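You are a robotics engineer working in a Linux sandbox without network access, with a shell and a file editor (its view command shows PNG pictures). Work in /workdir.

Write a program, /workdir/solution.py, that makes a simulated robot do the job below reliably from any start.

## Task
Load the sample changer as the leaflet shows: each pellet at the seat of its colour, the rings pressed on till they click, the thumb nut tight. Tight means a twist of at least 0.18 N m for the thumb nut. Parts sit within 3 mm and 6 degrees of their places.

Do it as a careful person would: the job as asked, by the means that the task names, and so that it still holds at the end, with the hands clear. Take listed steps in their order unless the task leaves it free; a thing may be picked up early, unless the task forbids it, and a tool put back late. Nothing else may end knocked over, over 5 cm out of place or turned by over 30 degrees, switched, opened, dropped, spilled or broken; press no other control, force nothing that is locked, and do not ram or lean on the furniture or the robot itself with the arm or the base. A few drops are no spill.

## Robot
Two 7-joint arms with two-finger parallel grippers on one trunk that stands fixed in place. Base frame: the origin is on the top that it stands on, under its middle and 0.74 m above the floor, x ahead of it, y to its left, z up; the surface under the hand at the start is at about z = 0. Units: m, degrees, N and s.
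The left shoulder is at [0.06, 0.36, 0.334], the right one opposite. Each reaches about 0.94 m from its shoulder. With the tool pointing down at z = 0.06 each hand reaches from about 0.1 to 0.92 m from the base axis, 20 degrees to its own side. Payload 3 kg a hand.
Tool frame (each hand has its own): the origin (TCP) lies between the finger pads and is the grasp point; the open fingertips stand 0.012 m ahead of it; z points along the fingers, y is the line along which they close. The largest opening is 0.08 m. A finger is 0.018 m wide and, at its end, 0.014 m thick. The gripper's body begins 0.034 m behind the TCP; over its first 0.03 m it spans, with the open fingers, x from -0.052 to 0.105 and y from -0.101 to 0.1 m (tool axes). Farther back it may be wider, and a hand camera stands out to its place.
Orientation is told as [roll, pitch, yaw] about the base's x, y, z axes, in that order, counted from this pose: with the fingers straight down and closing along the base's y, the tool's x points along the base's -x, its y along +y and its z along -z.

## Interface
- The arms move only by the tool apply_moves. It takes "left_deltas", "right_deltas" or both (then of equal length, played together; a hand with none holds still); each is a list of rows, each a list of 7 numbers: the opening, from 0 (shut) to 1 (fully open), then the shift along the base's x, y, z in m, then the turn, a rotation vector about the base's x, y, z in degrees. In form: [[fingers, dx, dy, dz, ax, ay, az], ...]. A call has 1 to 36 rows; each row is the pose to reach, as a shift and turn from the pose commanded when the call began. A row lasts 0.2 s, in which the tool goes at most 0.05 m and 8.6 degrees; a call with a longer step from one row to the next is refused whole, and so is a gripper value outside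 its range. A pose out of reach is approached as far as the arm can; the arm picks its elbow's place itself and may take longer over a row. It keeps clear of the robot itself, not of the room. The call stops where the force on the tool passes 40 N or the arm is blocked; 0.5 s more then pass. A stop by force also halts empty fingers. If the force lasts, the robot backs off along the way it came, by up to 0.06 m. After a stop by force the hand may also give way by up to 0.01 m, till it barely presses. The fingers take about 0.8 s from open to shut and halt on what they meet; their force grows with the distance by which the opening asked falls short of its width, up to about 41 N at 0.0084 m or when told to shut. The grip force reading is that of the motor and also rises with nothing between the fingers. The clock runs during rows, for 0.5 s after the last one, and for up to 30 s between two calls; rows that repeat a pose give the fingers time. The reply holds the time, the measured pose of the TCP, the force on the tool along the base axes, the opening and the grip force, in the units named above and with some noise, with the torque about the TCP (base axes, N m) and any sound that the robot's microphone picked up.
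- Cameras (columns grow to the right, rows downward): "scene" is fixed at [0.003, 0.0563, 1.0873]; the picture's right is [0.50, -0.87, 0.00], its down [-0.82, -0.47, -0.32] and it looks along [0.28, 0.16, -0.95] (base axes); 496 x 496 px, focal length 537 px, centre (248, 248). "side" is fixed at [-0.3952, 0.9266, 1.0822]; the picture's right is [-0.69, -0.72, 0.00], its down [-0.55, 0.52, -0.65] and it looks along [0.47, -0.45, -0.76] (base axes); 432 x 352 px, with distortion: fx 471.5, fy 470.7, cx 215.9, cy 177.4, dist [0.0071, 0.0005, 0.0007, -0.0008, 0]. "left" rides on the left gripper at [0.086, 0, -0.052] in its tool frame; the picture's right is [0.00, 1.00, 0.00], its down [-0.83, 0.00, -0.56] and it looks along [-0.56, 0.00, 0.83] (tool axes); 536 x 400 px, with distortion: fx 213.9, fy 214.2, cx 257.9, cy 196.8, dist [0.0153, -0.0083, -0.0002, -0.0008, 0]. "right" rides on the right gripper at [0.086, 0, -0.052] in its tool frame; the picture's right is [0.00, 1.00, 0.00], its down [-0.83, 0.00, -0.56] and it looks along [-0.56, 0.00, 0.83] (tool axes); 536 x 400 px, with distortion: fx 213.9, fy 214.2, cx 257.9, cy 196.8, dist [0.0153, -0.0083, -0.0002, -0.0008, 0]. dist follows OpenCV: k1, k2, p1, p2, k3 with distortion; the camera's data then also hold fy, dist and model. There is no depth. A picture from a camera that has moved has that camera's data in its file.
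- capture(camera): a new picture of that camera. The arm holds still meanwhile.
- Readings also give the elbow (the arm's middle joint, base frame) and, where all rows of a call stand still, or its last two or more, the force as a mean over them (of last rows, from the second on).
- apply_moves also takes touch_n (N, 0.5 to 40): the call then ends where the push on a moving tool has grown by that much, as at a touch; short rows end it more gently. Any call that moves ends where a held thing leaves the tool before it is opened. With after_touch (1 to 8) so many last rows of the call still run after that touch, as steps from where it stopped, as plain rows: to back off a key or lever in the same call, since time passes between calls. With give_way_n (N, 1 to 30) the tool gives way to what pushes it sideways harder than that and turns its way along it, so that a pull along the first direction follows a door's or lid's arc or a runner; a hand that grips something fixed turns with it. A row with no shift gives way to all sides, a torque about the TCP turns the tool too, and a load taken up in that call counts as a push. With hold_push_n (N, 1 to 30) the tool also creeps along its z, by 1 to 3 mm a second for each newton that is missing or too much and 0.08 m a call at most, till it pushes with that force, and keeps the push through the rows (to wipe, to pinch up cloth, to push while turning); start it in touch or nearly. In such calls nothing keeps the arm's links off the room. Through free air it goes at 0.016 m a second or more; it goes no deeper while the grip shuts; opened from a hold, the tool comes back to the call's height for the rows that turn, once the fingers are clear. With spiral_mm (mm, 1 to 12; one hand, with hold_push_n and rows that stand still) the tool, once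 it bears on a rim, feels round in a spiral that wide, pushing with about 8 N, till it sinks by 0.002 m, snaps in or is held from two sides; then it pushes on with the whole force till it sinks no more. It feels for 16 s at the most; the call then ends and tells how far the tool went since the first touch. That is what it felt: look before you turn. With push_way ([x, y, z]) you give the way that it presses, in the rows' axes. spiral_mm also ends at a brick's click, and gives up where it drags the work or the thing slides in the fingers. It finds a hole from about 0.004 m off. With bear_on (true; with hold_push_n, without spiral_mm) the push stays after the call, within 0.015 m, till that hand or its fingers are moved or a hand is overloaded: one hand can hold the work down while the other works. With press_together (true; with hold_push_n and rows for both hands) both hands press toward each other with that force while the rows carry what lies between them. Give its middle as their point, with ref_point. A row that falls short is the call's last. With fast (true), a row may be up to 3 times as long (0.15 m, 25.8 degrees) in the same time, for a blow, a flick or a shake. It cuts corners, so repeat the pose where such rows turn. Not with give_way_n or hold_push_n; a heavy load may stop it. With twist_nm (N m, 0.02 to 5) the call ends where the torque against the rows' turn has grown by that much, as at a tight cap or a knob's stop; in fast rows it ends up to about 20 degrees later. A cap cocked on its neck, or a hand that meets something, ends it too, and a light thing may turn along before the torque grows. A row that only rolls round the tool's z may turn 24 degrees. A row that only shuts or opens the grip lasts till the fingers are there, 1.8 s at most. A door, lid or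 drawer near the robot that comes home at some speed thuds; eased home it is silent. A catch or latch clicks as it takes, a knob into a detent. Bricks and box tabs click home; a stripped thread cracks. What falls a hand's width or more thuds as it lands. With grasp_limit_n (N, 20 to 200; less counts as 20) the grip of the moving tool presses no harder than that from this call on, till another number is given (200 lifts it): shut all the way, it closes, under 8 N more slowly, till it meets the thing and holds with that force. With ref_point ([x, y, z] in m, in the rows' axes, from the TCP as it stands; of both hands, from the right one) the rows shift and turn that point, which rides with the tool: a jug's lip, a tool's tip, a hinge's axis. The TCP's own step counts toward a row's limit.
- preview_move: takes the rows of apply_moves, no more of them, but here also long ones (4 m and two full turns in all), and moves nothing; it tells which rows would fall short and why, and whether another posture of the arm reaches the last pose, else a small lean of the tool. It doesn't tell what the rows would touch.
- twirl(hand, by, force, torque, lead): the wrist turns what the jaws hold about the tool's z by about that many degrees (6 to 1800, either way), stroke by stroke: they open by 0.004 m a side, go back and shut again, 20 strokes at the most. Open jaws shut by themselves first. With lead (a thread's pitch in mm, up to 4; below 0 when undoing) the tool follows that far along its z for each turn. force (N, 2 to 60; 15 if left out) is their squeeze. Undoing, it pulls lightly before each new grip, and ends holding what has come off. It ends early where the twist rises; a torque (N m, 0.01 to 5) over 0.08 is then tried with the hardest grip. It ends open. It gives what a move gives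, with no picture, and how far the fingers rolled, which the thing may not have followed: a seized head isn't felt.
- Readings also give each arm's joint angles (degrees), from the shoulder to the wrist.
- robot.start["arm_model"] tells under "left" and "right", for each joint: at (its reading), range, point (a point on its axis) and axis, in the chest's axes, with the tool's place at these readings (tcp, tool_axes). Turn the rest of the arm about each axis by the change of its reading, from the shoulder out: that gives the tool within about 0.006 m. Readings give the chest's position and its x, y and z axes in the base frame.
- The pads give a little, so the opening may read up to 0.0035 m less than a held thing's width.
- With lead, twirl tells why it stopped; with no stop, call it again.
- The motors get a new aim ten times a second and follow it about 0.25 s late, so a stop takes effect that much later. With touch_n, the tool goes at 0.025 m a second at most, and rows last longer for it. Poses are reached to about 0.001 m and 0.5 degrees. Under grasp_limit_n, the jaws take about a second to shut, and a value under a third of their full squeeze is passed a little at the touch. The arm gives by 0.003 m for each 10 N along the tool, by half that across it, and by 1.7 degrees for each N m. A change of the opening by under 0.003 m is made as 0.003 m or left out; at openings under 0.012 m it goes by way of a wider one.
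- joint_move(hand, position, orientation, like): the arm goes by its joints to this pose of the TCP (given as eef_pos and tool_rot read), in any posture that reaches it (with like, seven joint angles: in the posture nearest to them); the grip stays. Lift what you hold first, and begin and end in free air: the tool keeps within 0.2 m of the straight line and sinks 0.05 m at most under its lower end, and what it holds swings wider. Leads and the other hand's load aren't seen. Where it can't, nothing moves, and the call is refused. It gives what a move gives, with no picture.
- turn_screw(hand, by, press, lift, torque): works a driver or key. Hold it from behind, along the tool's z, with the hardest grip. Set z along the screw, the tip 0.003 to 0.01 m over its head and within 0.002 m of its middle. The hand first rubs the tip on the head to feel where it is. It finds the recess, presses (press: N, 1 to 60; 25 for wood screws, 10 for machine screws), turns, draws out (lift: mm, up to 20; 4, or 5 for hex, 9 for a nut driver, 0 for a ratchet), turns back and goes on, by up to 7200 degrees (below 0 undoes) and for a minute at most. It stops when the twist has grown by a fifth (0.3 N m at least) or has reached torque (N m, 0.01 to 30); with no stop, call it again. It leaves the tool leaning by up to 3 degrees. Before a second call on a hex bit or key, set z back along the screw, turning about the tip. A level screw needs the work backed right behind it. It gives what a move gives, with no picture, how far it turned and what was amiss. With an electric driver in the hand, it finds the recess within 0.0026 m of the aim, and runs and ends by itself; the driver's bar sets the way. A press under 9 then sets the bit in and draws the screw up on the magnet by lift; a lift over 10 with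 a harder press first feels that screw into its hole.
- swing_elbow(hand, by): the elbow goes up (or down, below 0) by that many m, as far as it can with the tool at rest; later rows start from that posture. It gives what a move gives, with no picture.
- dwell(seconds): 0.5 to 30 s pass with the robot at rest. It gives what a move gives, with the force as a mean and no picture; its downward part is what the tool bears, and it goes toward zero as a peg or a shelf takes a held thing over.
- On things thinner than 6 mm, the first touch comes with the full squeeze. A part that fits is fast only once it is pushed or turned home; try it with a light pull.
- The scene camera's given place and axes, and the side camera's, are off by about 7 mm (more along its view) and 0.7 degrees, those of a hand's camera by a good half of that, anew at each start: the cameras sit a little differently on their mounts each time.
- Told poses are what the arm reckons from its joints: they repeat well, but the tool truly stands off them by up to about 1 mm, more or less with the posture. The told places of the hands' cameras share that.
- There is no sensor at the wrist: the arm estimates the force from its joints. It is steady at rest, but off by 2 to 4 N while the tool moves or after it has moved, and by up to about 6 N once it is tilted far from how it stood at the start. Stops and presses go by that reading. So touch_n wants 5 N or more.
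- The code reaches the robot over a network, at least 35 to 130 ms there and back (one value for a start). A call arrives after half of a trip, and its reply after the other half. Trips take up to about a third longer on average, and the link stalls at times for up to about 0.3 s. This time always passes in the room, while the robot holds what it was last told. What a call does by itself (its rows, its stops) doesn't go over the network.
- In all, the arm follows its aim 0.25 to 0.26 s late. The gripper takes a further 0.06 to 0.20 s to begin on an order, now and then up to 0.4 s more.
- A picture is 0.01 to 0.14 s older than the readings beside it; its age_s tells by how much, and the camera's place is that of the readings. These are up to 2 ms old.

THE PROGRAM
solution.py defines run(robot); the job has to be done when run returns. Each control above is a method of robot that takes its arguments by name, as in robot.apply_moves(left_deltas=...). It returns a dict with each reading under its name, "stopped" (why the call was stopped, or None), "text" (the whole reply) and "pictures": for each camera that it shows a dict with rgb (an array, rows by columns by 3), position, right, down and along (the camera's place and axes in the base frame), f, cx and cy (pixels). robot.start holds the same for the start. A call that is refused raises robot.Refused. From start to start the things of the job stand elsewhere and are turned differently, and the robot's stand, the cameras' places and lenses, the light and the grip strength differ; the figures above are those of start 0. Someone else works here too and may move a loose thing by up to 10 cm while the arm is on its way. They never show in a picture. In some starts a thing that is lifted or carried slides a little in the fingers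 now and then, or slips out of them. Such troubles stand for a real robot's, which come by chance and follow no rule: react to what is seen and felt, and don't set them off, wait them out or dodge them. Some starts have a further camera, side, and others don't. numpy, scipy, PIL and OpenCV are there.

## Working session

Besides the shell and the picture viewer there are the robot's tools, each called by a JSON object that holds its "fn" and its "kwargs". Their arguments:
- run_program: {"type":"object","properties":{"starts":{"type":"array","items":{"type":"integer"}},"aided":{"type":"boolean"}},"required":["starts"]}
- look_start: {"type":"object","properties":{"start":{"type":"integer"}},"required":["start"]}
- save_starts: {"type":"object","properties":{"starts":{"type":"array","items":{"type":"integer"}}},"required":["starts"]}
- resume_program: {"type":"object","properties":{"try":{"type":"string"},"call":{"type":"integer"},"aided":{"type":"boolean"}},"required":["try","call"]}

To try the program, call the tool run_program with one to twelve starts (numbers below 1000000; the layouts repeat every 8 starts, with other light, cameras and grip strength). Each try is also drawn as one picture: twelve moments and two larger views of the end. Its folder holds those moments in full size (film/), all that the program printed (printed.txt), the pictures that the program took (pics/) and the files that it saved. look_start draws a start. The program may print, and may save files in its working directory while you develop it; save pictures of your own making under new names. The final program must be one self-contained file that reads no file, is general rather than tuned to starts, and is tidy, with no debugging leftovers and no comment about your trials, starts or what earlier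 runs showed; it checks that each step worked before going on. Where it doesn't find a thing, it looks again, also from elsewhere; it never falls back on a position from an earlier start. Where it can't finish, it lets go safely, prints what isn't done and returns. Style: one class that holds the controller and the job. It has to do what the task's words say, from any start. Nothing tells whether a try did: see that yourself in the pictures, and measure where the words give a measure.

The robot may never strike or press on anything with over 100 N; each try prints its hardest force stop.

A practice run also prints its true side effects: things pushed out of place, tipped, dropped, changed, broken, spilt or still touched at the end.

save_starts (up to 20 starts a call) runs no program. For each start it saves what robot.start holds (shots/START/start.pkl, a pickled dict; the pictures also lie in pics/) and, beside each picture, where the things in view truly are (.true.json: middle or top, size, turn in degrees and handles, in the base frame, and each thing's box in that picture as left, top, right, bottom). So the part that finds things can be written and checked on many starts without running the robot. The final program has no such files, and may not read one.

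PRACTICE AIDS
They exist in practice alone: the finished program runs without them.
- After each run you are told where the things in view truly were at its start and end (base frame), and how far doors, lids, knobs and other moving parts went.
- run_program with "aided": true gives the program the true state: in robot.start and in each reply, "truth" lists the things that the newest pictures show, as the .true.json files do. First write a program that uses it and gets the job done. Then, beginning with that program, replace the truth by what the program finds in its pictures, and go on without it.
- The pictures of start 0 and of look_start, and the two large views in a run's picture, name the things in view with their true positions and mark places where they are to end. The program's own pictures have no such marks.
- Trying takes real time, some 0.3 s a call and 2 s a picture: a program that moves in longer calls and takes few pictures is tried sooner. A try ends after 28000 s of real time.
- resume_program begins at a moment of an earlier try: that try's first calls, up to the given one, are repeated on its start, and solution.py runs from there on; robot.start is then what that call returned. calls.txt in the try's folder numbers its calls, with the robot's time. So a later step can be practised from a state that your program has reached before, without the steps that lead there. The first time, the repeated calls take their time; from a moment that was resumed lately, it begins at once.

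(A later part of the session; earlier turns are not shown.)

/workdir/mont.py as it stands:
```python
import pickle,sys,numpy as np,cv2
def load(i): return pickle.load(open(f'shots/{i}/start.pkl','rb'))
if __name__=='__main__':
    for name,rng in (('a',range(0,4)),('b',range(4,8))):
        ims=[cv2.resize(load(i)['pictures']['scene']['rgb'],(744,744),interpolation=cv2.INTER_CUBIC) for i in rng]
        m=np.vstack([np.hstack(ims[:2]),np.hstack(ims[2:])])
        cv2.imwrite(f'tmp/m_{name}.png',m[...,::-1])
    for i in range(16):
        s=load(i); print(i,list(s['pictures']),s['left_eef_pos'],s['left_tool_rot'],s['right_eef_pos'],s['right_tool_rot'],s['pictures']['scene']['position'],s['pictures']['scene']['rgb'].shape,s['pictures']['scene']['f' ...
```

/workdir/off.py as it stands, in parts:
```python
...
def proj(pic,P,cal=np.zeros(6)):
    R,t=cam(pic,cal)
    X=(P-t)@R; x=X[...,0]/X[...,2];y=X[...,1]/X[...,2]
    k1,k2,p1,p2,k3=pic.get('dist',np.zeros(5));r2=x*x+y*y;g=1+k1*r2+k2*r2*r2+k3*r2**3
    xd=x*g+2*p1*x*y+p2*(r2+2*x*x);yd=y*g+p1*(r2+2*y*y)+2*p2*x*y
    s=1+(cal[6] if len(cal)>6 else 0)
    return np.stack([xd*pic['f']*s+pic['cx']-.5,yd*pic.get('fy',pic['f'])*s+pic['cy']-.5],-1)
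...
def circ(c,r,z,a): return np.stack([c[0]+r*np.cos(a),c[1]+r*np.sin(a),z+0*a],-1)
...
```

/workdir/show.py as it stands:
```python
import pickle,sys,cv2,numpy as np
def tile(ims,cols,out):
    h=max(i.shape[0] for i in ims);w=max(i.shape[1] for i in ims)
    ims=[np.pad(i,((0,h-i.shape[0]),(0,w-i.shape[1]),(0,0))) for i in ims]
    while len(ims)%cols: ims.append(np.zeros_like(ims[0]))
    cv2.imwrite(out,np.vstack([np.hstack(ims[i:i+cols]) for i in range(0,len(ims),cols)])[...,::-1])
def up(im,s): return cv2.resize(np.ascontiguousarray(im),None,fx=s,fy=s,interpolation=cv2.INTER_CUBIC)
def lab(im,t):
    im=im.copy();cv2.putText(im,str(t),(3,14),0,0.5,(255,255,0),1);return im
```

{"fn": "run_program", "kwargs": {"starts": [2]}}

```text
start 2: the program ran to its end; ended at 30 s after 20 calls; force stops 1, the hardest at 40 N; side effects: none; picture: runs/006_start2/film.png
truly, at the start (base frame, m): sample changer middle [0.345, 0.223, 0.046], turned -144.0 degrees; sample cup middle [0.279, 0.385, 0.01], turned -133.0 degrees; blue pellet middle [0.555, 0.409, 0.012], turned -142.0 degrees; sample cup middle [0.351, 0.442, 0.01], turned -100.0 degrees; red pellet middle [0.685, 0.52, 0.012], turned -142.0 degrees; sample cup middle [0.458, 0.541, 0.01], turned -124.0 degrees; green pellet middle [0.505, 0.38, 0.012], turned -142.0 degrees; sample cup middle [0.469, 0.46, 0.01], turned -114.0 degrees; yellow pellet middle [0.645, 0.479, 0.012], turned -142.0 degrees; sample cup middle [0.548, 0.665, 0.01], turned -141.0 degrees; purple pellet middle [0.595, 0.45, 0.012], turned -142.0 degrees; white spacer middle [0.283, 0.095, 0.017], turned -148.0 degrees; dust cover middle [0.176, -0.028, 0.009], turned -135.0 degrees; snap ring middle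 [0.148, 0.212, 0.008], turned 163.0 degrees; snap ring middle [0.228, 0.133, 0.008], turned 149.0 degrees; snap ring middle [0.096, 0.124, 0.008], turned 114.0 degrees
truly, at the end (base frame, m): sample changer middle [0.345, 0.223, 0.046], turned -144.0 degrees; sample cup middle [0.279, 0.385, 0.01], turned -133.0 degrees; blue pellet middle [0.555, 0.409, 0.012], turned -142.0 degrees; sample cup middle [0.351, 0.442, 0.01], turned -100.0 degrees; red pellet middle [0.685, 0.52, 0.012], turned -142.0 degrees; sample cup middle [0.458, 0.541, 0.01], turned -124.0 degrees; green pellet middle [0.505, 0.38, 0.012], turned -142.0 degrees; sample cup middle [0.469, 0.46, 0.01], turned -114.0 degrees; yellow pellet middle [0.645, 0.479, 0.012], turned -142.0 degrees; sample cup middle [0.548, 0.665, 0.01], turned -141.0 degrees; purple pellet middle [0.595, 0.45, 0.012], turned -142.0 degrees; white spacer middle [0.283, 0.095, 0.017], turned -148.0 degrees; dust cover middle [0.176, -0.028, 0.009], turned -135.0 degrees; snap ring middle [0.148, 0.212, 0.008], turned 163.0 degrees; snap ring middle [0.228, 0.133, 0.008], turned 149.0 degrees; snap ring middle [0.096, 0.124, 0.008], turned 114.0 degrees
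.0801 0.1 q [-40.0, -21.9, -4.7, 146.6, -2.2, 55.2, -13.2]   {}
GO right [0.36 0.   0.32] [0, 0, 90] real 1.32
  t 5.1 [0.3604, -0.0004, 0.3199] [-0.3, -0.3, 89.9] F [0.6, 1.5, -0.8] T [0.11, 0.13, 0.07] w 0.0801 0.1 q [38.4, -13.1, 11.4, 135.0, 3.0, 57.5, -42.1]   {}
GO right [0.34 0.   0.2 ] [0, 0, 180] real 1.68
  t 8.5 [0.3395, 0.0004, 0.2001] [0.0, 0.1, -180.0] F [2.0, 1.0, 0.5] T [0.13, 0.34, 0.08] w 0.0801 0.0 q [45.2, -3.6, 7.0, 144.7, 0.6, 38.8, -128.2]   {}
GO right [0.34 0.   0.25] [0, -40, 180] real 0.91
  t 10.6 [0.3399, 0.0001, 0.2502] [0.1, -40.0, 180.0] F [1.6, 0.8, -0.2] T [-0.1, 0.2, -0.11] w 0.0801 0.0 q [39.7, 7.8, 1.9, 121.3, 25.1, 83.6, -148.6]   {}
GO right [0.34 0.   0.45] [0, -60, 180] real 0.89
  t 12.7 [0.3399, -0.0001, 0.4497] [-0.1, -59.8, -179.9] F [0.8, 0.8, 0.3] T [-0.11, 0.13, -0.21] w 0.0801 0.0 q [33.8, 8.7, 1.7, 96.8, 36.5, 122.9, -138.2]   {}
GO right [ 0.3  -0.15  0.45] [0, -60, 140] real 1.03
  t 15.0 [0.3002, -0.15, 0.4499] [0.3, -59.9, 139.7] F [1.0, 3.0, -0.4] T [-0.26, 0.32, 0.28] w 0.0801 0.0 q [24.4, -28.0, -11.1, 137.5, 43.1, 106.3, -125.2]   {}
GO right [ 0.25 -0.15  0.1 ] [0, -30, 130] real 1.27
  t 17.9 [0.2499, -0.1498, 0.0998] [-0.1, -30.0, 129.8] F [0.5, 1.3, 0.9] T [-0.26, 0.08, 0.06] w 0.0801 0.1 q [34.0, -7.6, 6.3, 170.1, 63.8, 34.9, -148.5]   {}
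GO right [0.26 0.1  0.12] [0, -25, 200] real 1.28
  t 20.8 [0.26, 0.0999, 0.12] [0.2, -25.1, -160.1] F [3.4, -0.2, 0.6] T [0.15, 0.23, -0.14] w 0.0801 0.2 q [45.8, 21.8, 16.2, 122.7, 12.6, 56.0, -146.9]   {}
GO right [0.3 0.1 0.3] [0, -40, 200] real 0.89
  t 22.9 [0.3, 0.1, 0.3] [-0.1, -39.9, -160.2] F [1.4, 0.7, 0.8] T [0.08, -0.03, -0.23] w 0.0801 0.0 q [38.1, 17.7, 17.6, 100.9, 17.5, 95.3, -146.8]   {}
GO right [0.3 0.  0.3] [0, 0, 90] real 1.9
  t 27.0 [0.3, -0.0002, 0.2999] [0.0, 0.0, 90.0] F [0.5, 0.6, 0.7] T [0.01, -0.03, 0.17] w 0.0801 0.1 q [33.5, -19.0, 22.0, 142.6, 8.5, 55.4, -40.4]   {}
GO right [ 0.4 -0.5  0.3] [0, 0, 0] real 1.08
  t 29.6 [0.3619, -0.3149, 0.2994] [0.6, -0.5, 33.3] F [1.4, 0.6, 0.9] T [0.08, 0.14, 0.1] w 0.0801 0.1 q [6.5, -43.9, 1.6, 162.7, 2.2, 61.0, -26.7] STOP stopped in row 10 (right hand): the force on the tool passed its limit at 40 N (the readings are from after the stop); the commanded pose is now the measured one {'stops so far': '1, the hardest at 40 N', 'stopped in row 10 (right hand)': 'the force on the tool passed its limit at 40 N (the readings are from after the stop); the commanded pose is now the measured one'}
```

```bash
cd /workdir; python3 -c "
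from show import *
L=pickle.load(open('runs/006_start2/log.pkl','rb'))
tile([lab(l['pic']['rgb'][::-1,::-1] if i<7 else l['pic']['rgb'],i) for i,l in enumerate(L)],3,'tmp/a.png')
"
```

```text
(no output)
```

View /workdir/tmp/a.png

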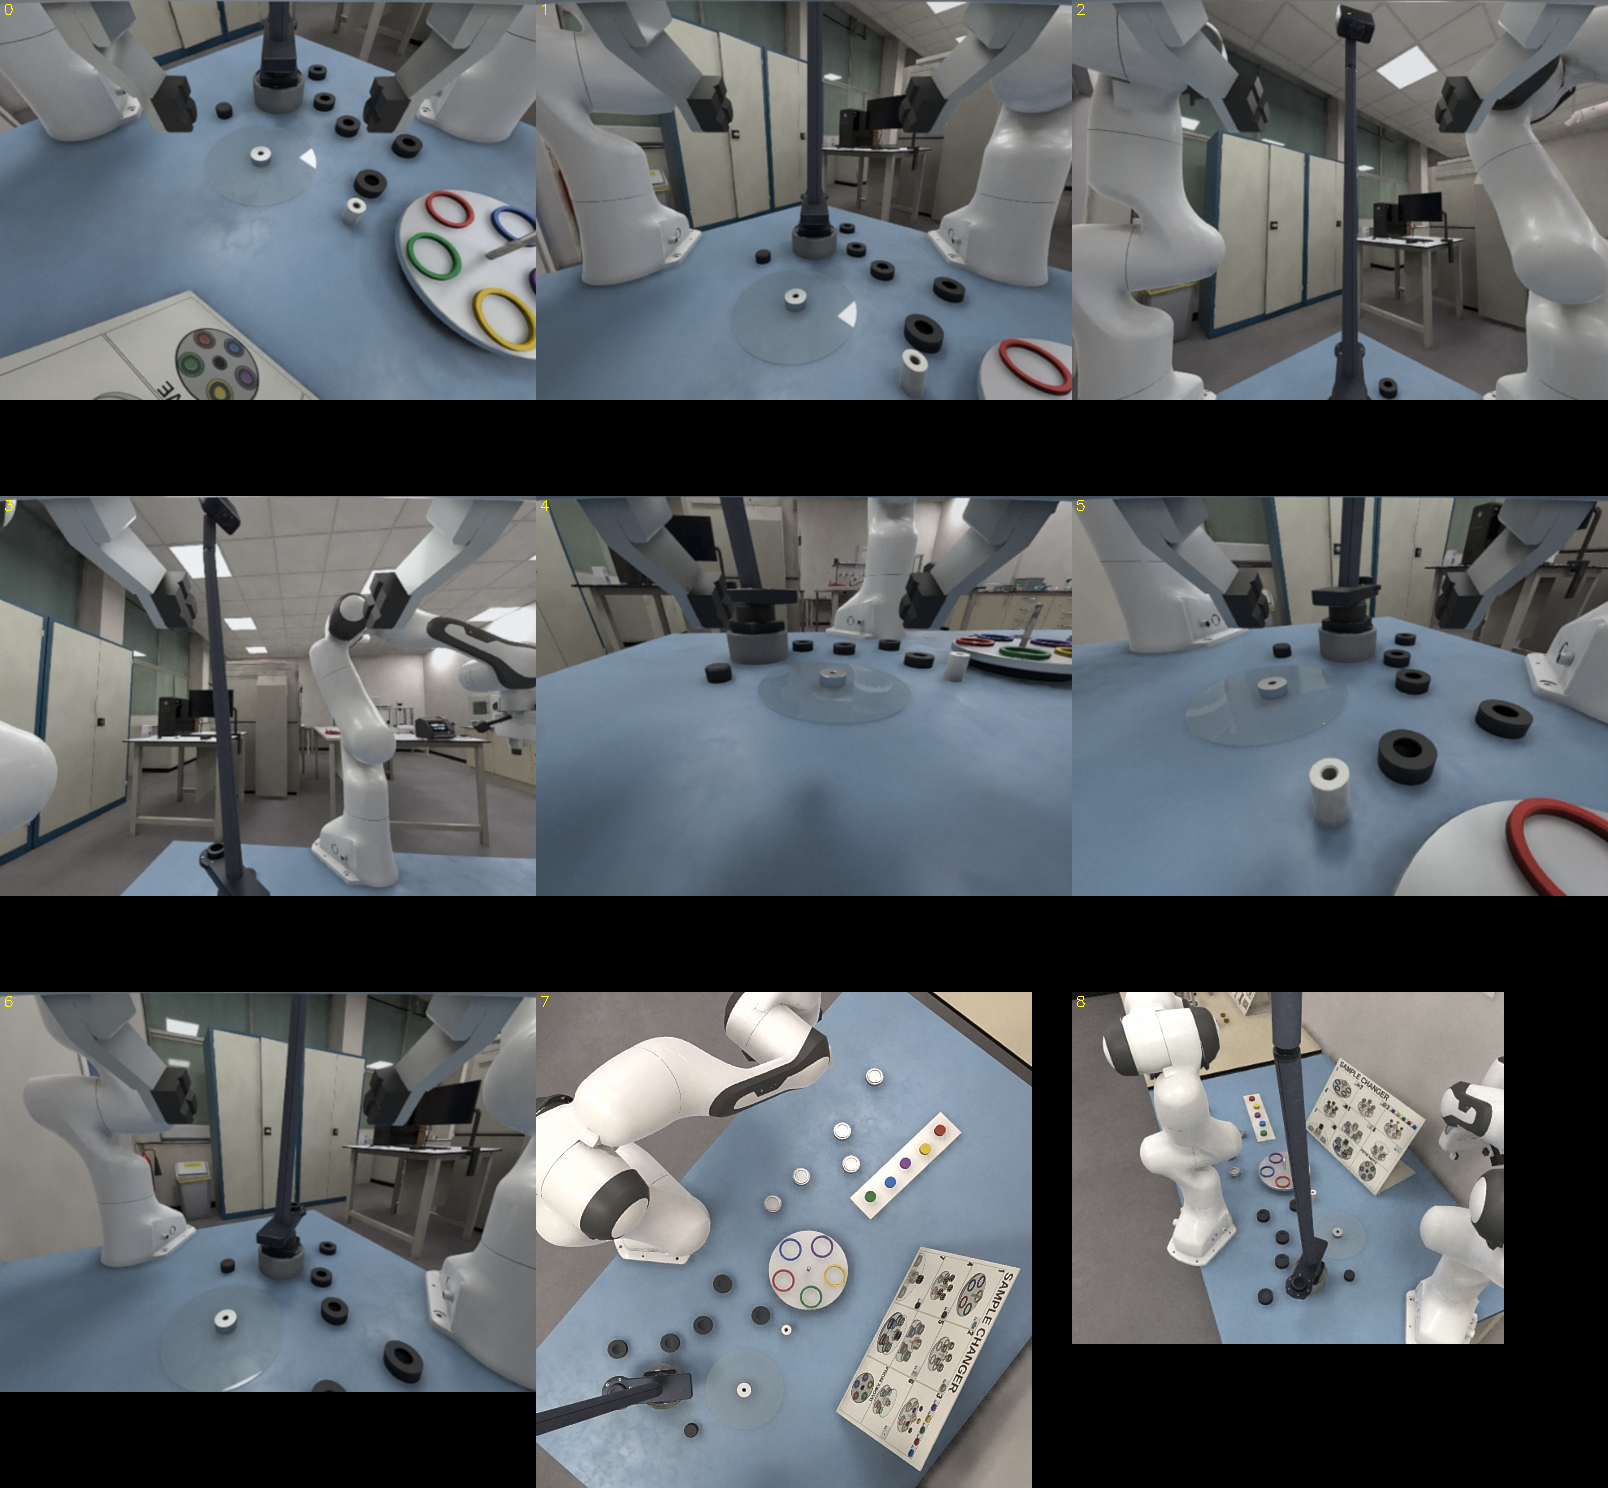

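```bash
cd /workdir; cat > topview.py <<'E'
from off import *
from mont import load
def top(pic,x0=-0.5,x1=1.2,y0=-1.0,y1=1.1,res=0.005,z=0):
    X,Y=np.meshgrid(np.arange(x1,x0,-res),np.arange(y1,y0,-res),indexing='ij')
    P=np.stack([X,Y,0*X+z],-1);uv=proj(pic,P).astype(np.float32)
    d=(P-pic['position'])@pic['along']; uv[d<0.45*np.linalg.norm(P-pic['position'],axis=-1)]=-10
    return cv2.remap(pic['rgb'],uv[...,0],uv[...,1],cv2.INTER_LINEAR)
if __name__=='__main__':
    ims=[]
    for i in range(8):
        out=None
        for j,c in ((i,'scene'),(i+8,'scene'),(i,'left'),(i,'right'),(i,'side'),(i+8,'side')):
            t=top(load(j)['pictures'][c]);f=t.astype(int);blue=(f[...,2]-f[...,0])>22
            if out is None: out=t;ob=blue
            else:
                m=(blue&~ob)|(out.sum(2)==0);out[m]=t[m];ob|=blue
        for x,y in((0,0),(0.06,0.36),(0.06,-0.36)): cv2.circle(out,(int((1.1-y)/.005),int((1.2-x)/.005)),5,(255,0,0),-1)
        if i==2: cv2.circle(out,(int((1.1+.45)/.005),int((1.2-.41)/.005)),4,(255,255,0),-1)
        ims.append(lab(out,i))
    tile(ims,4,'tmp/a.png')
E
python3 topview.py
```

```text
(no output)
```

View /workdir/tmp/a.png

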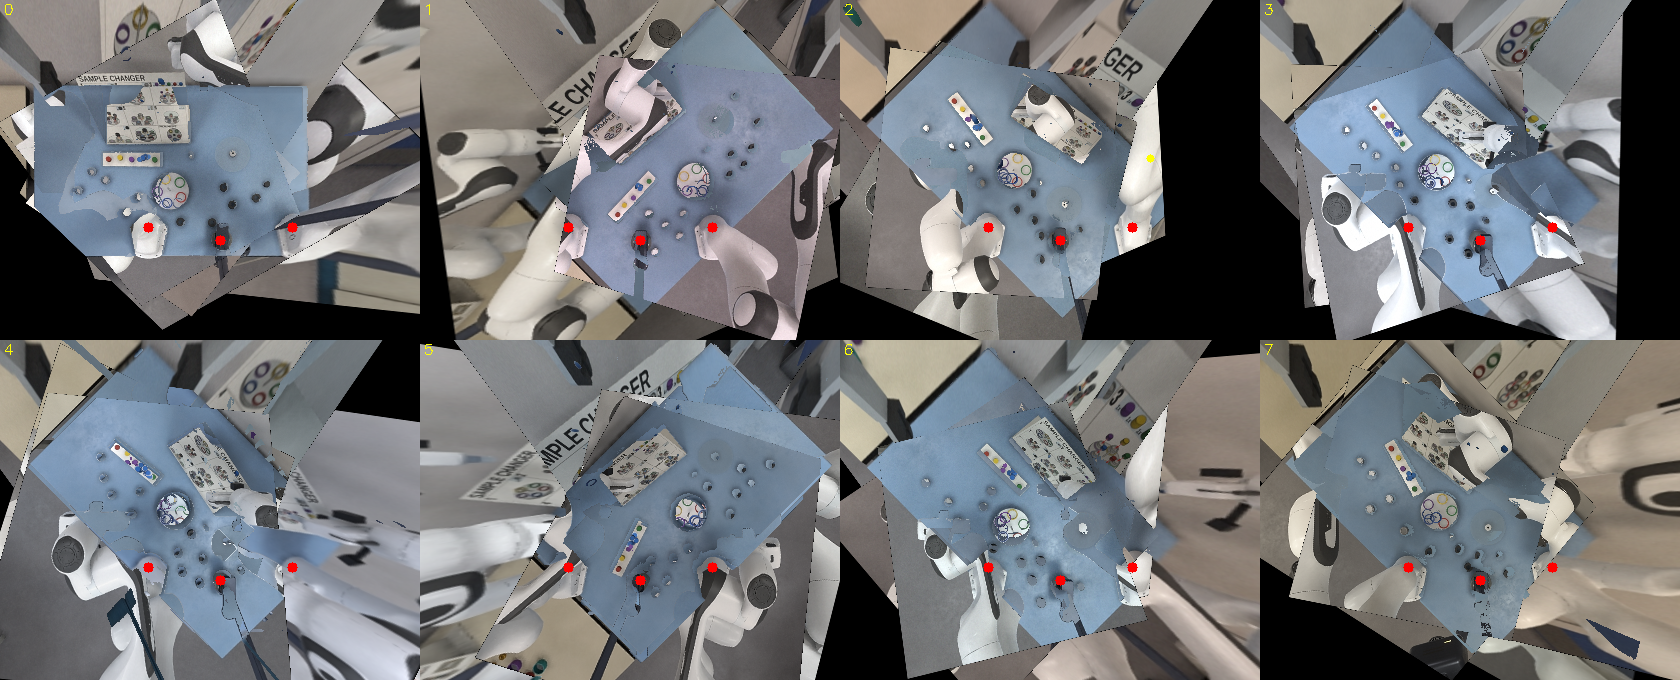

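```bash
cd /workdir; python3 -c "
from show import *
L=pickle.load(open('runs/005_start2/log.pkl','rb'))
print([(i,l['tag']) for i,l in enumerate(L) if l['tag'].endswith('over')])
def cr(i): return lab(up(L[i]['pic']['rgb'][::-1,::-1][20:240,168:388],1.8),str(i)+L[i]['tag'])
tile([cr(i) for i in (0,2,3,5,6,8,20,23,24,26,38,41,43,45,48,51,57,60,61,62)],4,'tmp/a.png')
"
```

```text
[(0, 'cup over'), (9, 'cup over'), (18, 'pellet over'), (27, 'pellet over'), (36, 'ring over'), (46, 'spacer over'), (55, 'cover over'), (64, 'nut over')]
```

View /workdir/tmp/a.png

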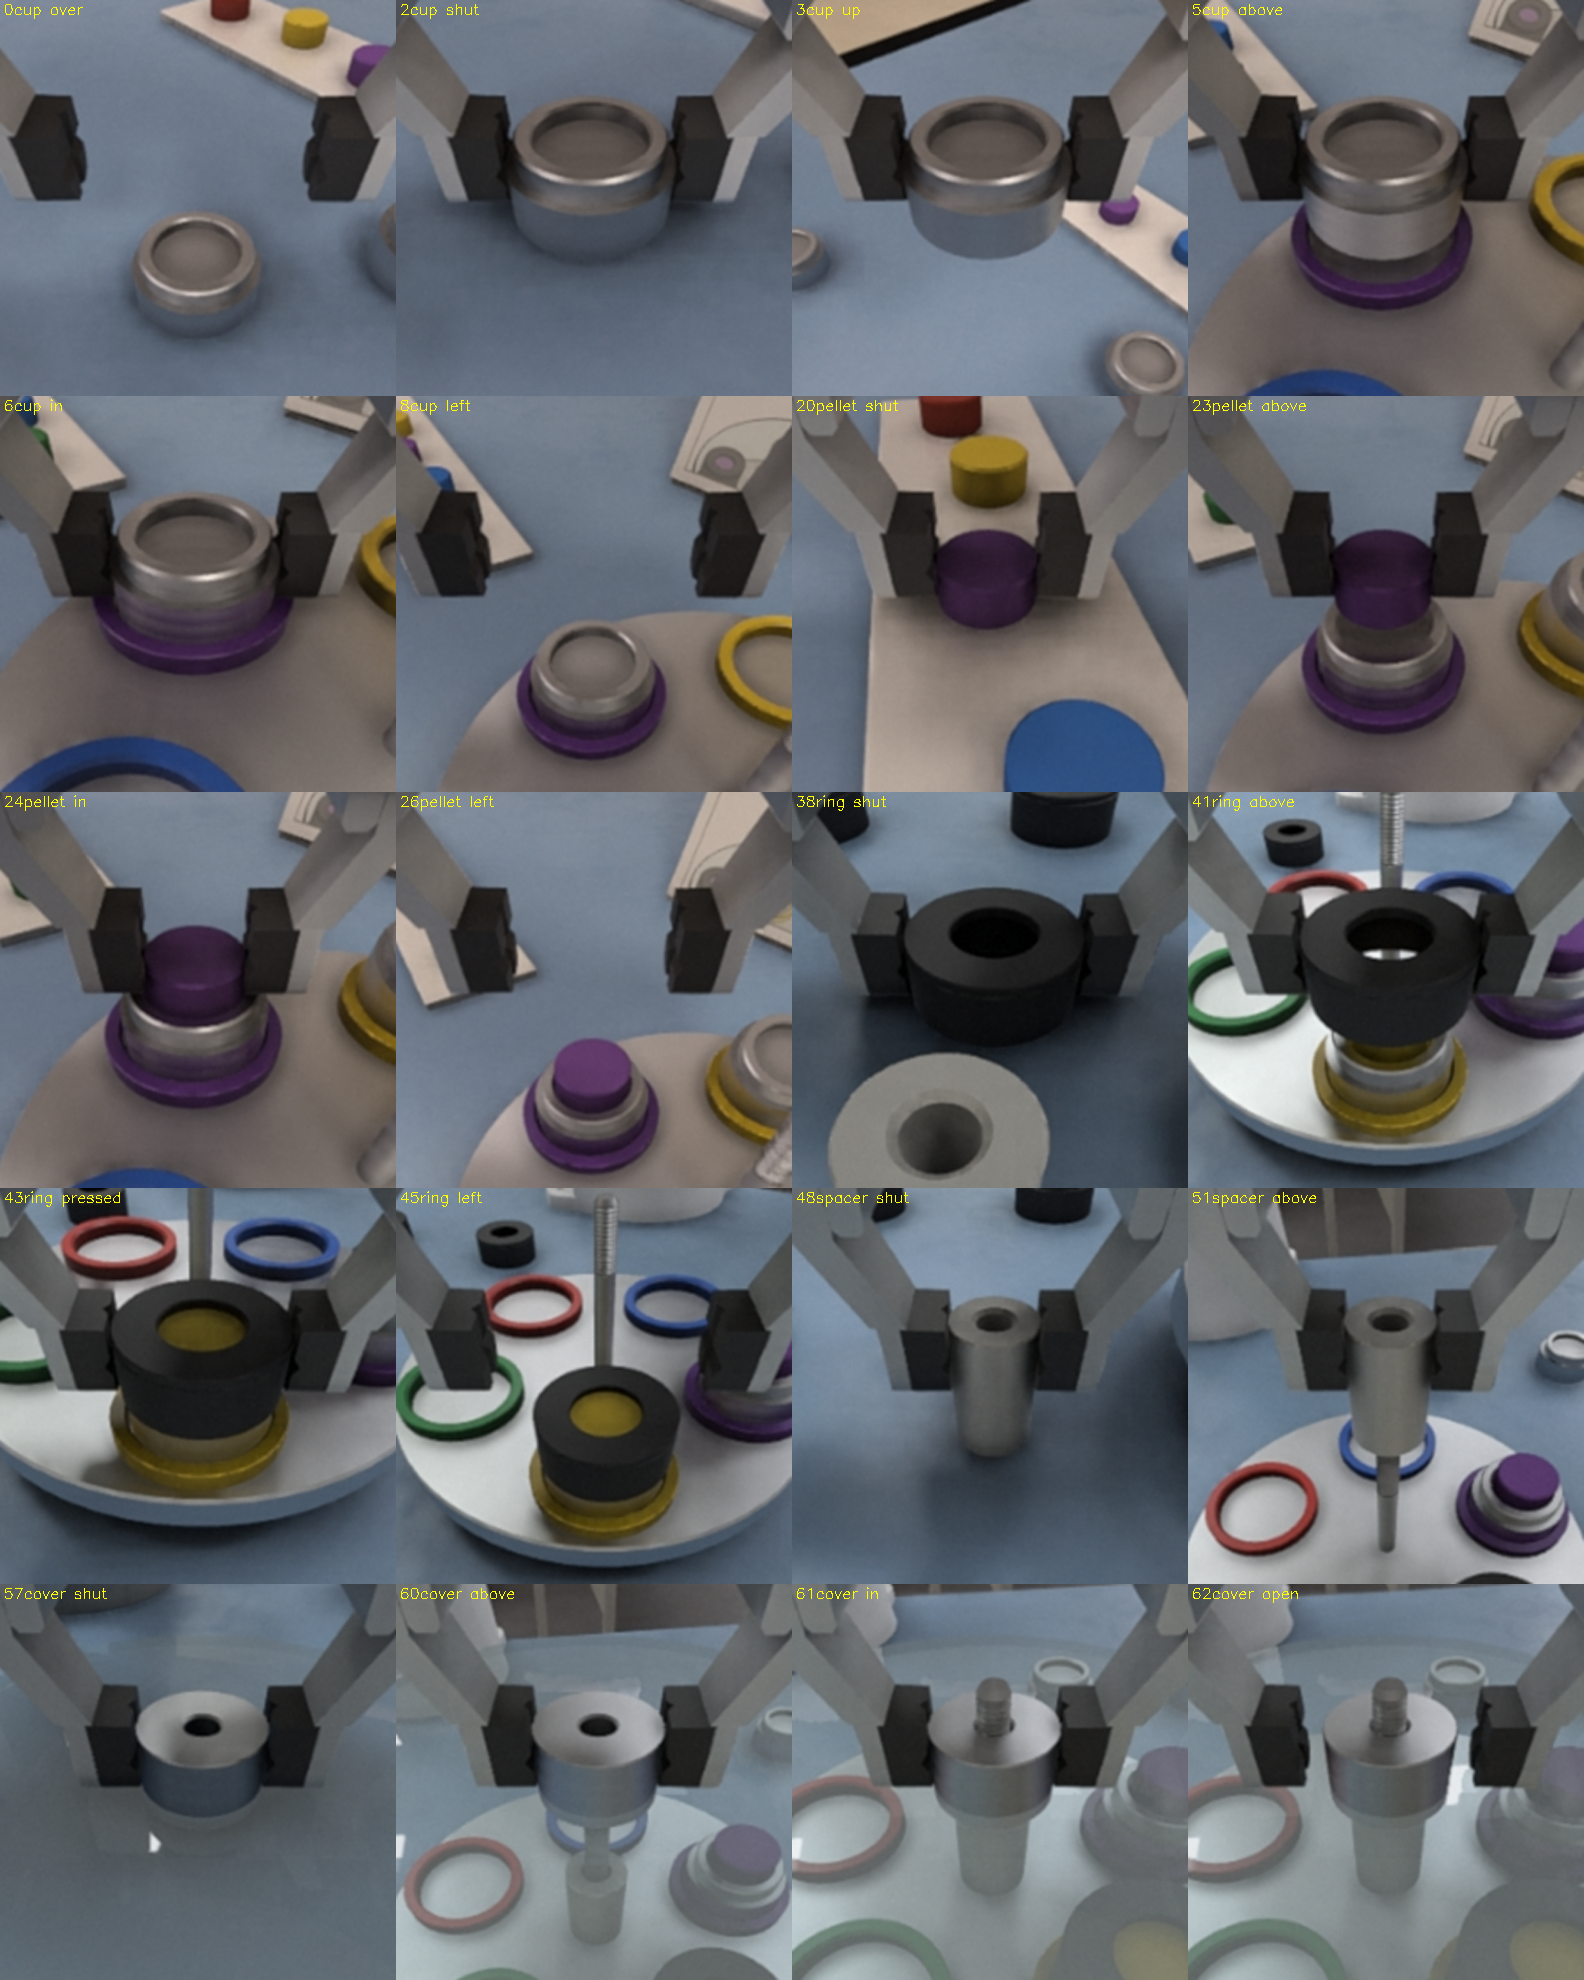

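```bash
cd /workdir; mkdir -p src; cat > src/a_head.py <<'E'
"""Loads the sample changer: cups, pellets, snap rings, spacer, dust cover, thumb nut.

Lengths are in m and angles in radians unless a name or the robot's interface says degrees.
"""
from types import SimpleNamespace as Bag

import cv2
import numpy as np
from scipy.ndimage import map_coordinates, maximum_filter
from scipy.optimize import least_squares
from scipy.spatial.transform import Rotation

HANDS = ("left", "right")
UP = np.array([0.0, 0.0, 1.0])
TOOL_DOWN = np.diag([-1.0, 1.0, -1.0])

# The right arm stretched straight up, seen from its shoulder; the left arm is its mirror image.
JOINT_AXES = "zyzyzyz"
UPPER_ARM, ELBOW_OFFSET, FOREARM = 0.316, 0.0825, 0.384
JOINT_POINTS = np.array([[0, 0, 0], [0, 0, 0], [0, 0, UPPER_ARM], [ELBOW_OFFSET, 0, UPPER_ARM],
                         [0, 0, 0.7], [0, 0, 0.7], [-0.088, 0, 0.7]])
TOOL_POINT = np.array([-0.088, 0.0, 0.907])
# Balls that enclose the links: link, x, y, z, radius.
ARM_BALLS = np.array([
    [0, 0, 0, -0.16, 0.062], [0, 0, -0.01, -0.105, 0.064], [0, 0, -0.04, -0.05, 0.064],
    [0, 0, -0.025, 0, 0.06], [0, 0, -0.075, 0, 0.06],
    [1, 0, 0.025, 0, 0.06], [1, 0, 0.075, 0, 0.06], [1, 0, 0.04, 0.05, 0.064],
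    [1, 0, 0.01, 0.105, 0.064], [1, 0, 0, 0.16, 0.062],
    [2, 0, 0, 0.215, 0.062], [2, 0.025, 0.015, 0.26, 0.063], [2, 0.055, 0.035, 0.29, 0.06],
    [2, 0.0825, 0.06, 0.316, 0.057], [2, 0.0825, 0, 0.316, 0.062],
    [3, 0.0825, -0.06, 0.316, 0.057], [3, 0.05, -0.035, 0.348, 0.06], [3, 0.015, -0.01, 0.39, 0.063],
    [4, 0, 0, 0.445, 0.062], [4, 0, 0.015, 0.495, 0.06], [4, 0, 0.055, 0.54, 0.047],
    [4, 0, 0.08, 0.59, 0.044], [4, 0, 0.085, 0.64, 0.046], [4, 0, 0.08, 0.7, 0.055],
    [4, 0, 0.035, 0.7, 0.056],
    [5, 0, -0.008, 0.7, 0.056], [5, -0.045, -0.005, 0.695, 0.056], [5, -0.088, 0, 0.655, 0.052],
    [5, -0.088, 0, 0.715, 0.051]])
# Balls that enclose the gripper and its camera, in the tool frame: x, y, z, radius.
HAND_BALLS = np.array(
    [[0, 0, -0.135, 0.05], [0, 0.06, -0.118, 0.038], [0, -0.06, -0.118, 0.038],
     [-0.043, 0, -0.072, 0.02], [-0.043, 0, -0.092, 0.02], [0.055, 0, -0.073, 0.018], [0.09, 0, -0.06, 0.023]]
    + [[0, y, -0.082, 0.036] for y in np.linspace(-0.075, 0.075, 6)]
    + [[0, y, -0.053, 0.022] for y in np.linspace(-0.083, 0.083, 9)])
WRIST_BALL = 23


class SampleChangerJob:
    """Controller and job."""

E
cat > src/b_kin.py <<'E'
    # ---------------------------------------------------------------- kinematics

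    @staticmethod
    def turn(axis, angle):
        """Rotation matrices about a coordinate axis, for one angle or an array of them."""
        angle = np.asarray(angle, float)
        k = "xyz".index(axis)
        i, j = (k + 1) % 3, (k + 2) % 3
        rot = np.zeros(angle.shape + (3, 3))
        rot[..., k, k] = 1
        rot[..., i, i] = rot[..., j, j] = np.cos(angle)
        rot[..., j, i] = np.sin(angle)
        rot[..., i, j] = -rot[..., j, i]
        return rot

    def attitude(self, yaw, pitch=0.0):
        """Tool axes with the camera looking toward yaw; a positive pitch leans it to look more steeply."""
        return self.turn("z", yaw) @ self.turn("y", pitch) @ TOOL_DOWN

    def links(self, q):
        """Rotation and shift of each link from the stretched pose, for postures q (n by 7)."""
        rot, shift = np.tile(np.eye(3), (len(q), 1, 1)), np.zeros((len(q), 3))
        rots, shifts = [], []
        for i, axis in enumerate(JOINT_AXES):
            turned = rot @ self.turn(axis, q[:, i])
            shift = shift + (rot - turned) @ JOINT_POINTS[i]
            rot = turned
            rots.append(rot)
            shifts.append(shift)
        return np.stack(rots, 1), np.stack(shifts, 1)

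    def tool_pose(self, arm, q):
        rots, shifts = self.links(q)
        pos = (rots[:, 6] @ TOOL_POINT + shifts[:, 6]) * arm.mirror + arm.shoulder
        return pos, rots[:, 6] * np.outer(arm.mirror, arm.mirror)

    def postures(self, arm, pos, rot, step=6.0):
        """All postures, sampled over the last joint, that give the tool poses; also which pose each gives."""
        pos = np.broadcast_to(pos, (len(rot), 3))
        rolls = np.arange(arm.low[6], arm.high[6], np.radians(step))
        index, q7 = np.repeat(np.arange(len(rot)), len(rolls)), np.tile(rolls, len(rot))
        rot6 = (rot * np.outer(arm.mirror, arm.mirror))[index] @ self.turn("z", -q7)
        wrist = ((pos - arm.shoulder) * arm.mirror)[index] - rot6 @ (TOOL_POINT - JOINT_POINTS[5])
        a, b, c = ELBOW_OFFSET, UPPER_ARM, FOREARM
        bend = ((wrist ** 2).sum(1) - 2 * a * a - b * b - c * c) / (2 * np.hypot(b * c - a * a, a * (b + c)))
        q4 = np.arctan2(a * (b + c), b * c - a * a) + np.arccos(bend.clip(-1, 1))
        u, v = a * np.cos(q4) - b * np.sin(q4) - a, a * np.sin(q4) + b * np.cos(q4) + c
        local = np.einsum("nji,nj->ni", rot6, wrist)
        sine = -local[:, 1] / u
        first = np.arcsin(sine.clip(-1, 1))
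        found = []
        for q5 in (first, np.pi - first):
            q6 = np.arctan2(u * np.cos(q5), v) - np.arctan2(local[:, 0], local[:, 2])
            rot3 = rot6 @ self.turn("y", -q6) @ self.turn("z", -q5) @ self.turn("y", -q4)
            for side in (1, -1):
                found.append(np.c_[np.arctan2(side * rot3[:, 1, 2], side * rot3[:, 0, 2]),
                                   side * np.arccos(rot3[:, 2, 2].clip(-1, 1)),
                                   np.arctan2(side * rot3[:, 2, 1], -side * rot3[:, 2, 0]), q4, q5, q6, q7])
        q = (np.vstack(found) - arm.low) % (2 * np.pi) + arm.low
        good = np.tile((abs(bend) < 1) & (abs(sine) < 1), 4) & (q <= arm.high).all(1)
        return q[good], np.tile(index, 4)[good]

    def jacobian(self, q):
        rots, shifts = self.links(q)
        axes = np.stack([rots[:, i, :, "xyz".index(axis)] for i, axis in enumerate(JOINT_AXES)], 1)
        points = np.einsum("nijk,ik->nij", rots, JOINT_POINTS) + shifts
        tip = rots[:, 6] @ TOOL_POINT + shifts[:, 6]
        return np.concatenate([np.cross(axes, tip[:, None] - points), axes], 2).transpose(0, 2, 1)

    def follow(self, arm, q, shift, steps=4):
        """The postures that the least joint motion leads to while the tool is shifted in a straight line."""
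        twist = np.zeros((len(q), 6, 1))
        twist[:, :3, 0] = shift * arm.mirror / steps
        for _ in range(steps):
            jac = self.jacobian(q)
            gram = jac @ jac.transpose(0, 2, 1) + 1e-5 * np.eye(6)
            q = q + (jac.transpose(0, 2, 1) @ np.linalg.solve(gram, twist))[..., 0]
        return q

    def balls(self, arm, q):
        """Centres and radii of the balls that enclose an arm and its gripper, without the fingers."""
        rots, shifts = self.links(q)
        link = np.r_[ARM_BALLS[:, 0].astype(int), np.full(len(HAND_BALLS), 6)]
        local = np.vstack([ARM_BALLS[:, 1:4], HAND_BALLS[:, :3] + TOOL_POINT])
        centres = np.einsum("nbjk,bk->nbj", rots[:, link], local) + shifts[:, link]
        return centres * arm.mirror + arm.shoulder, np.r_[ARM_BALLS[:, 4], HAND_BALLS[:, 3]]

E
cat > kt.py <<'E'
exec(open('src/a_head.py').read()+open('src/b_kin.py').read())
from off import *
from mont import load
np.set_printoptions(suppress=True,linewidth=200,precision=4)
J=SampleChangerJob();s=load(2)
def mk(h):
    m=s['arm_model'][h];r=np.radians(m['range']);sg=-1 if h=='left' else 1
    return Bag(name=h,mirror=np.array([1,sg,1.]),shoulder=np.array(m['point'][0])+s['chest position'],low=r[:,0],high=r[:,1])
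A={h:mk(h) for h in HANDS}
def draw(pic,state,hands=HANDS,sc=1.5):
    im=up(pic['rgb'],sc)
    def ball(c,r,col):
        d=(c-pic['position'])@pic['along']
        if d<0.1: return
        v=c-pic['position'];v/=np.linalg.norm(v);e1=np.cross(v,[0.3,0.2,1]);e1/=np.linalg.norm(e1);e2=np.cross(v,e1);a=np.linspace(0,6.28,30)
        P=c+r*(np.outer(np.cos(a),e1)+np.outer(np.sin(a),e2))
        if (((P-pic['position'])@pic['along'])/np.linalg.norm(P-pic['position'],axis=1)).min()<0.5: return
        cv2.polylines(im,[((proj(pic,P)+.5)*sc).astype(np.int32)],True,col,1)
    for h in hands:
        C,R=J.balls(A[h],np.radians([state[h+'_joint angles']]))
        for c,r in zip(C[0],R): ball(c,r,(255,0,0))
    def cyl(x,y,r,z0,z1):
        for z in np.linspace(z0,z1,2 if z1-z0<0.3 else 12):
            P=circ((x,y),r,z,np.linspace(0,6.28,30))
            if (((P-pic['position'])@pic['along'])/np.linalg.norm(P-pic['position'],axis=1)).min()>0.5: cv2.polylines(im,[((proj(pic,P)+.5)*sc).astype(np.int32)],True,(0,255,0),1)
    cyl(0,0,0.05,0,0.09);cyl(0,0,0.022,0.1,1.0);cyl(-0.07,0,0.036,0.085,0.115);cyl(0.055,0,0.033,0.085,0.108)
    for y in(.36,-.36): cyl(0.06,y,0.075,0,0.14);cyl(-0.01,y,0.1,0,0.1)
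    return im
if __name__=='__main__':
    for h in HANDS:
        q=np.radians([s[h+'_joint angles']]);p,R=J.tool_pose(A[h],q);print(p,s[h+'_eef_pos'],R.ravel())
        Q,i=J.postures(A[h],p,R);p2,R2=J.tool_pose(A[h],Q);print(len(Q),abs(p2-p).max(),abs(R2-R).max(),np.degrees(Q[abs(Q-q).max(1).argmin()]),np.degrees(q))
    L=pickle.load(open('runs/006_start2/log.pkl','rb'));L4=pickle.load(open('runs/004_start2/log.pkl','rb'))
    ims=[draw(L[8]['pic'],L[8]['state'],sc=1.8),draw(L[7]['pic'],L[7]['state'],sc=1.3),draw(L[3]['pic'],L[3]['state'],['left'])[::-1,::-1],draw(L[4]['pic'],L[4]['state'],['left'])[::-1,::-1],
      draw(L4[35]['pic'],L4[35]['state'],['left'],3)[::-1,::-1][:600,400:1200],draw(L4[36]['pic'],L4[36]['state'],['left'],3)[::-1,::-1][:600,400:1200]]
    tile(ims,2,'tmp/a.png')
    q=np.radians([[110.1,-37.8,-58.5,173.9,-52.8,41.6,-54.5],[113.0,-36.1,-58.5,173.2,-51.9,40.6,-52.5],[118.2,-34.1,-63.7,173.7,-56.5,37.9,-50.3],[111.5,-34.9,-61.1,172.9,-53.6,38.9,-53.0],[86.3,-25.5,-33.0,173.6,-26.9,31.3,-70.9]])
    C,R=J.balls(A['right'],q);d=np.hypot(C[...,0],C[...,1])-R;print('pole',d.min(1),d.argmin(1),C[np.arange(5),d.argmin(1)])
    D=np.linalg.norm(C[:,WRIST_BALL:,None]-C[:,None,:10],axis=-1)-R[WRIST_BALL:,None]-R[:10];print('self',D.min((1,2)),[np.unravel_index(x.argmin(),x.shape) for x in D])
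E
python3 kt.py
```

```text
[[0.3901 0.5109 0.2656]] [0.3899, 0.5112, 0.2652] [-1.      0.0011 -0.0002  0.0011  1.     -0.      0.0002 -0.     -1.    ]
33 3.3306690738754696e-16 6.891189008317866e-16 [-21.1868 -27.8224  -3.4926 157.0962  -2.1115  50.7142 -23.    ] [[-27.  -27.8   2.5 157.1   1.5  50.7 -25.8]]
[[0.5498 0.1055 0.3182]] [0.5499, 0.1054, 0.3178] [-1.      0.0004  0.0008  0.0004  1.      0.0015 -0.0008  0.0015 -1.    ]
17 5.551115123125783e-16 7.95750184495736e-16 [45.3599 23.2412 -2.1989 88.7055  0.9677 67.9792 43.    ] [[39.4 23.3  5.  88.7 -2.1 68.  44.8]]
pole [0.1316 0.1202 0.1117 0.1362 0.1468] [33 33 33 33 23] [[ 0.1253 -0.0853  0.239 ]
 [ 0.1169 -0.0773  0.2375]
 [ 0.1042 -0.0806  0.2221]
 [ 0.1338 -0.0806  0.2322]
 [ 0.1057 -0.1719  0.3581]]
self [0.0185 0.022  0.0092 0.0181 0.071 ] [(np.int64(0), np.int64(4)), (np.int64(0), np.int64(4)), (np.int64(0), np.int64(4)), (np.int64(0), np.int64(4)), (np.int64(1), np.int64(4))]
```

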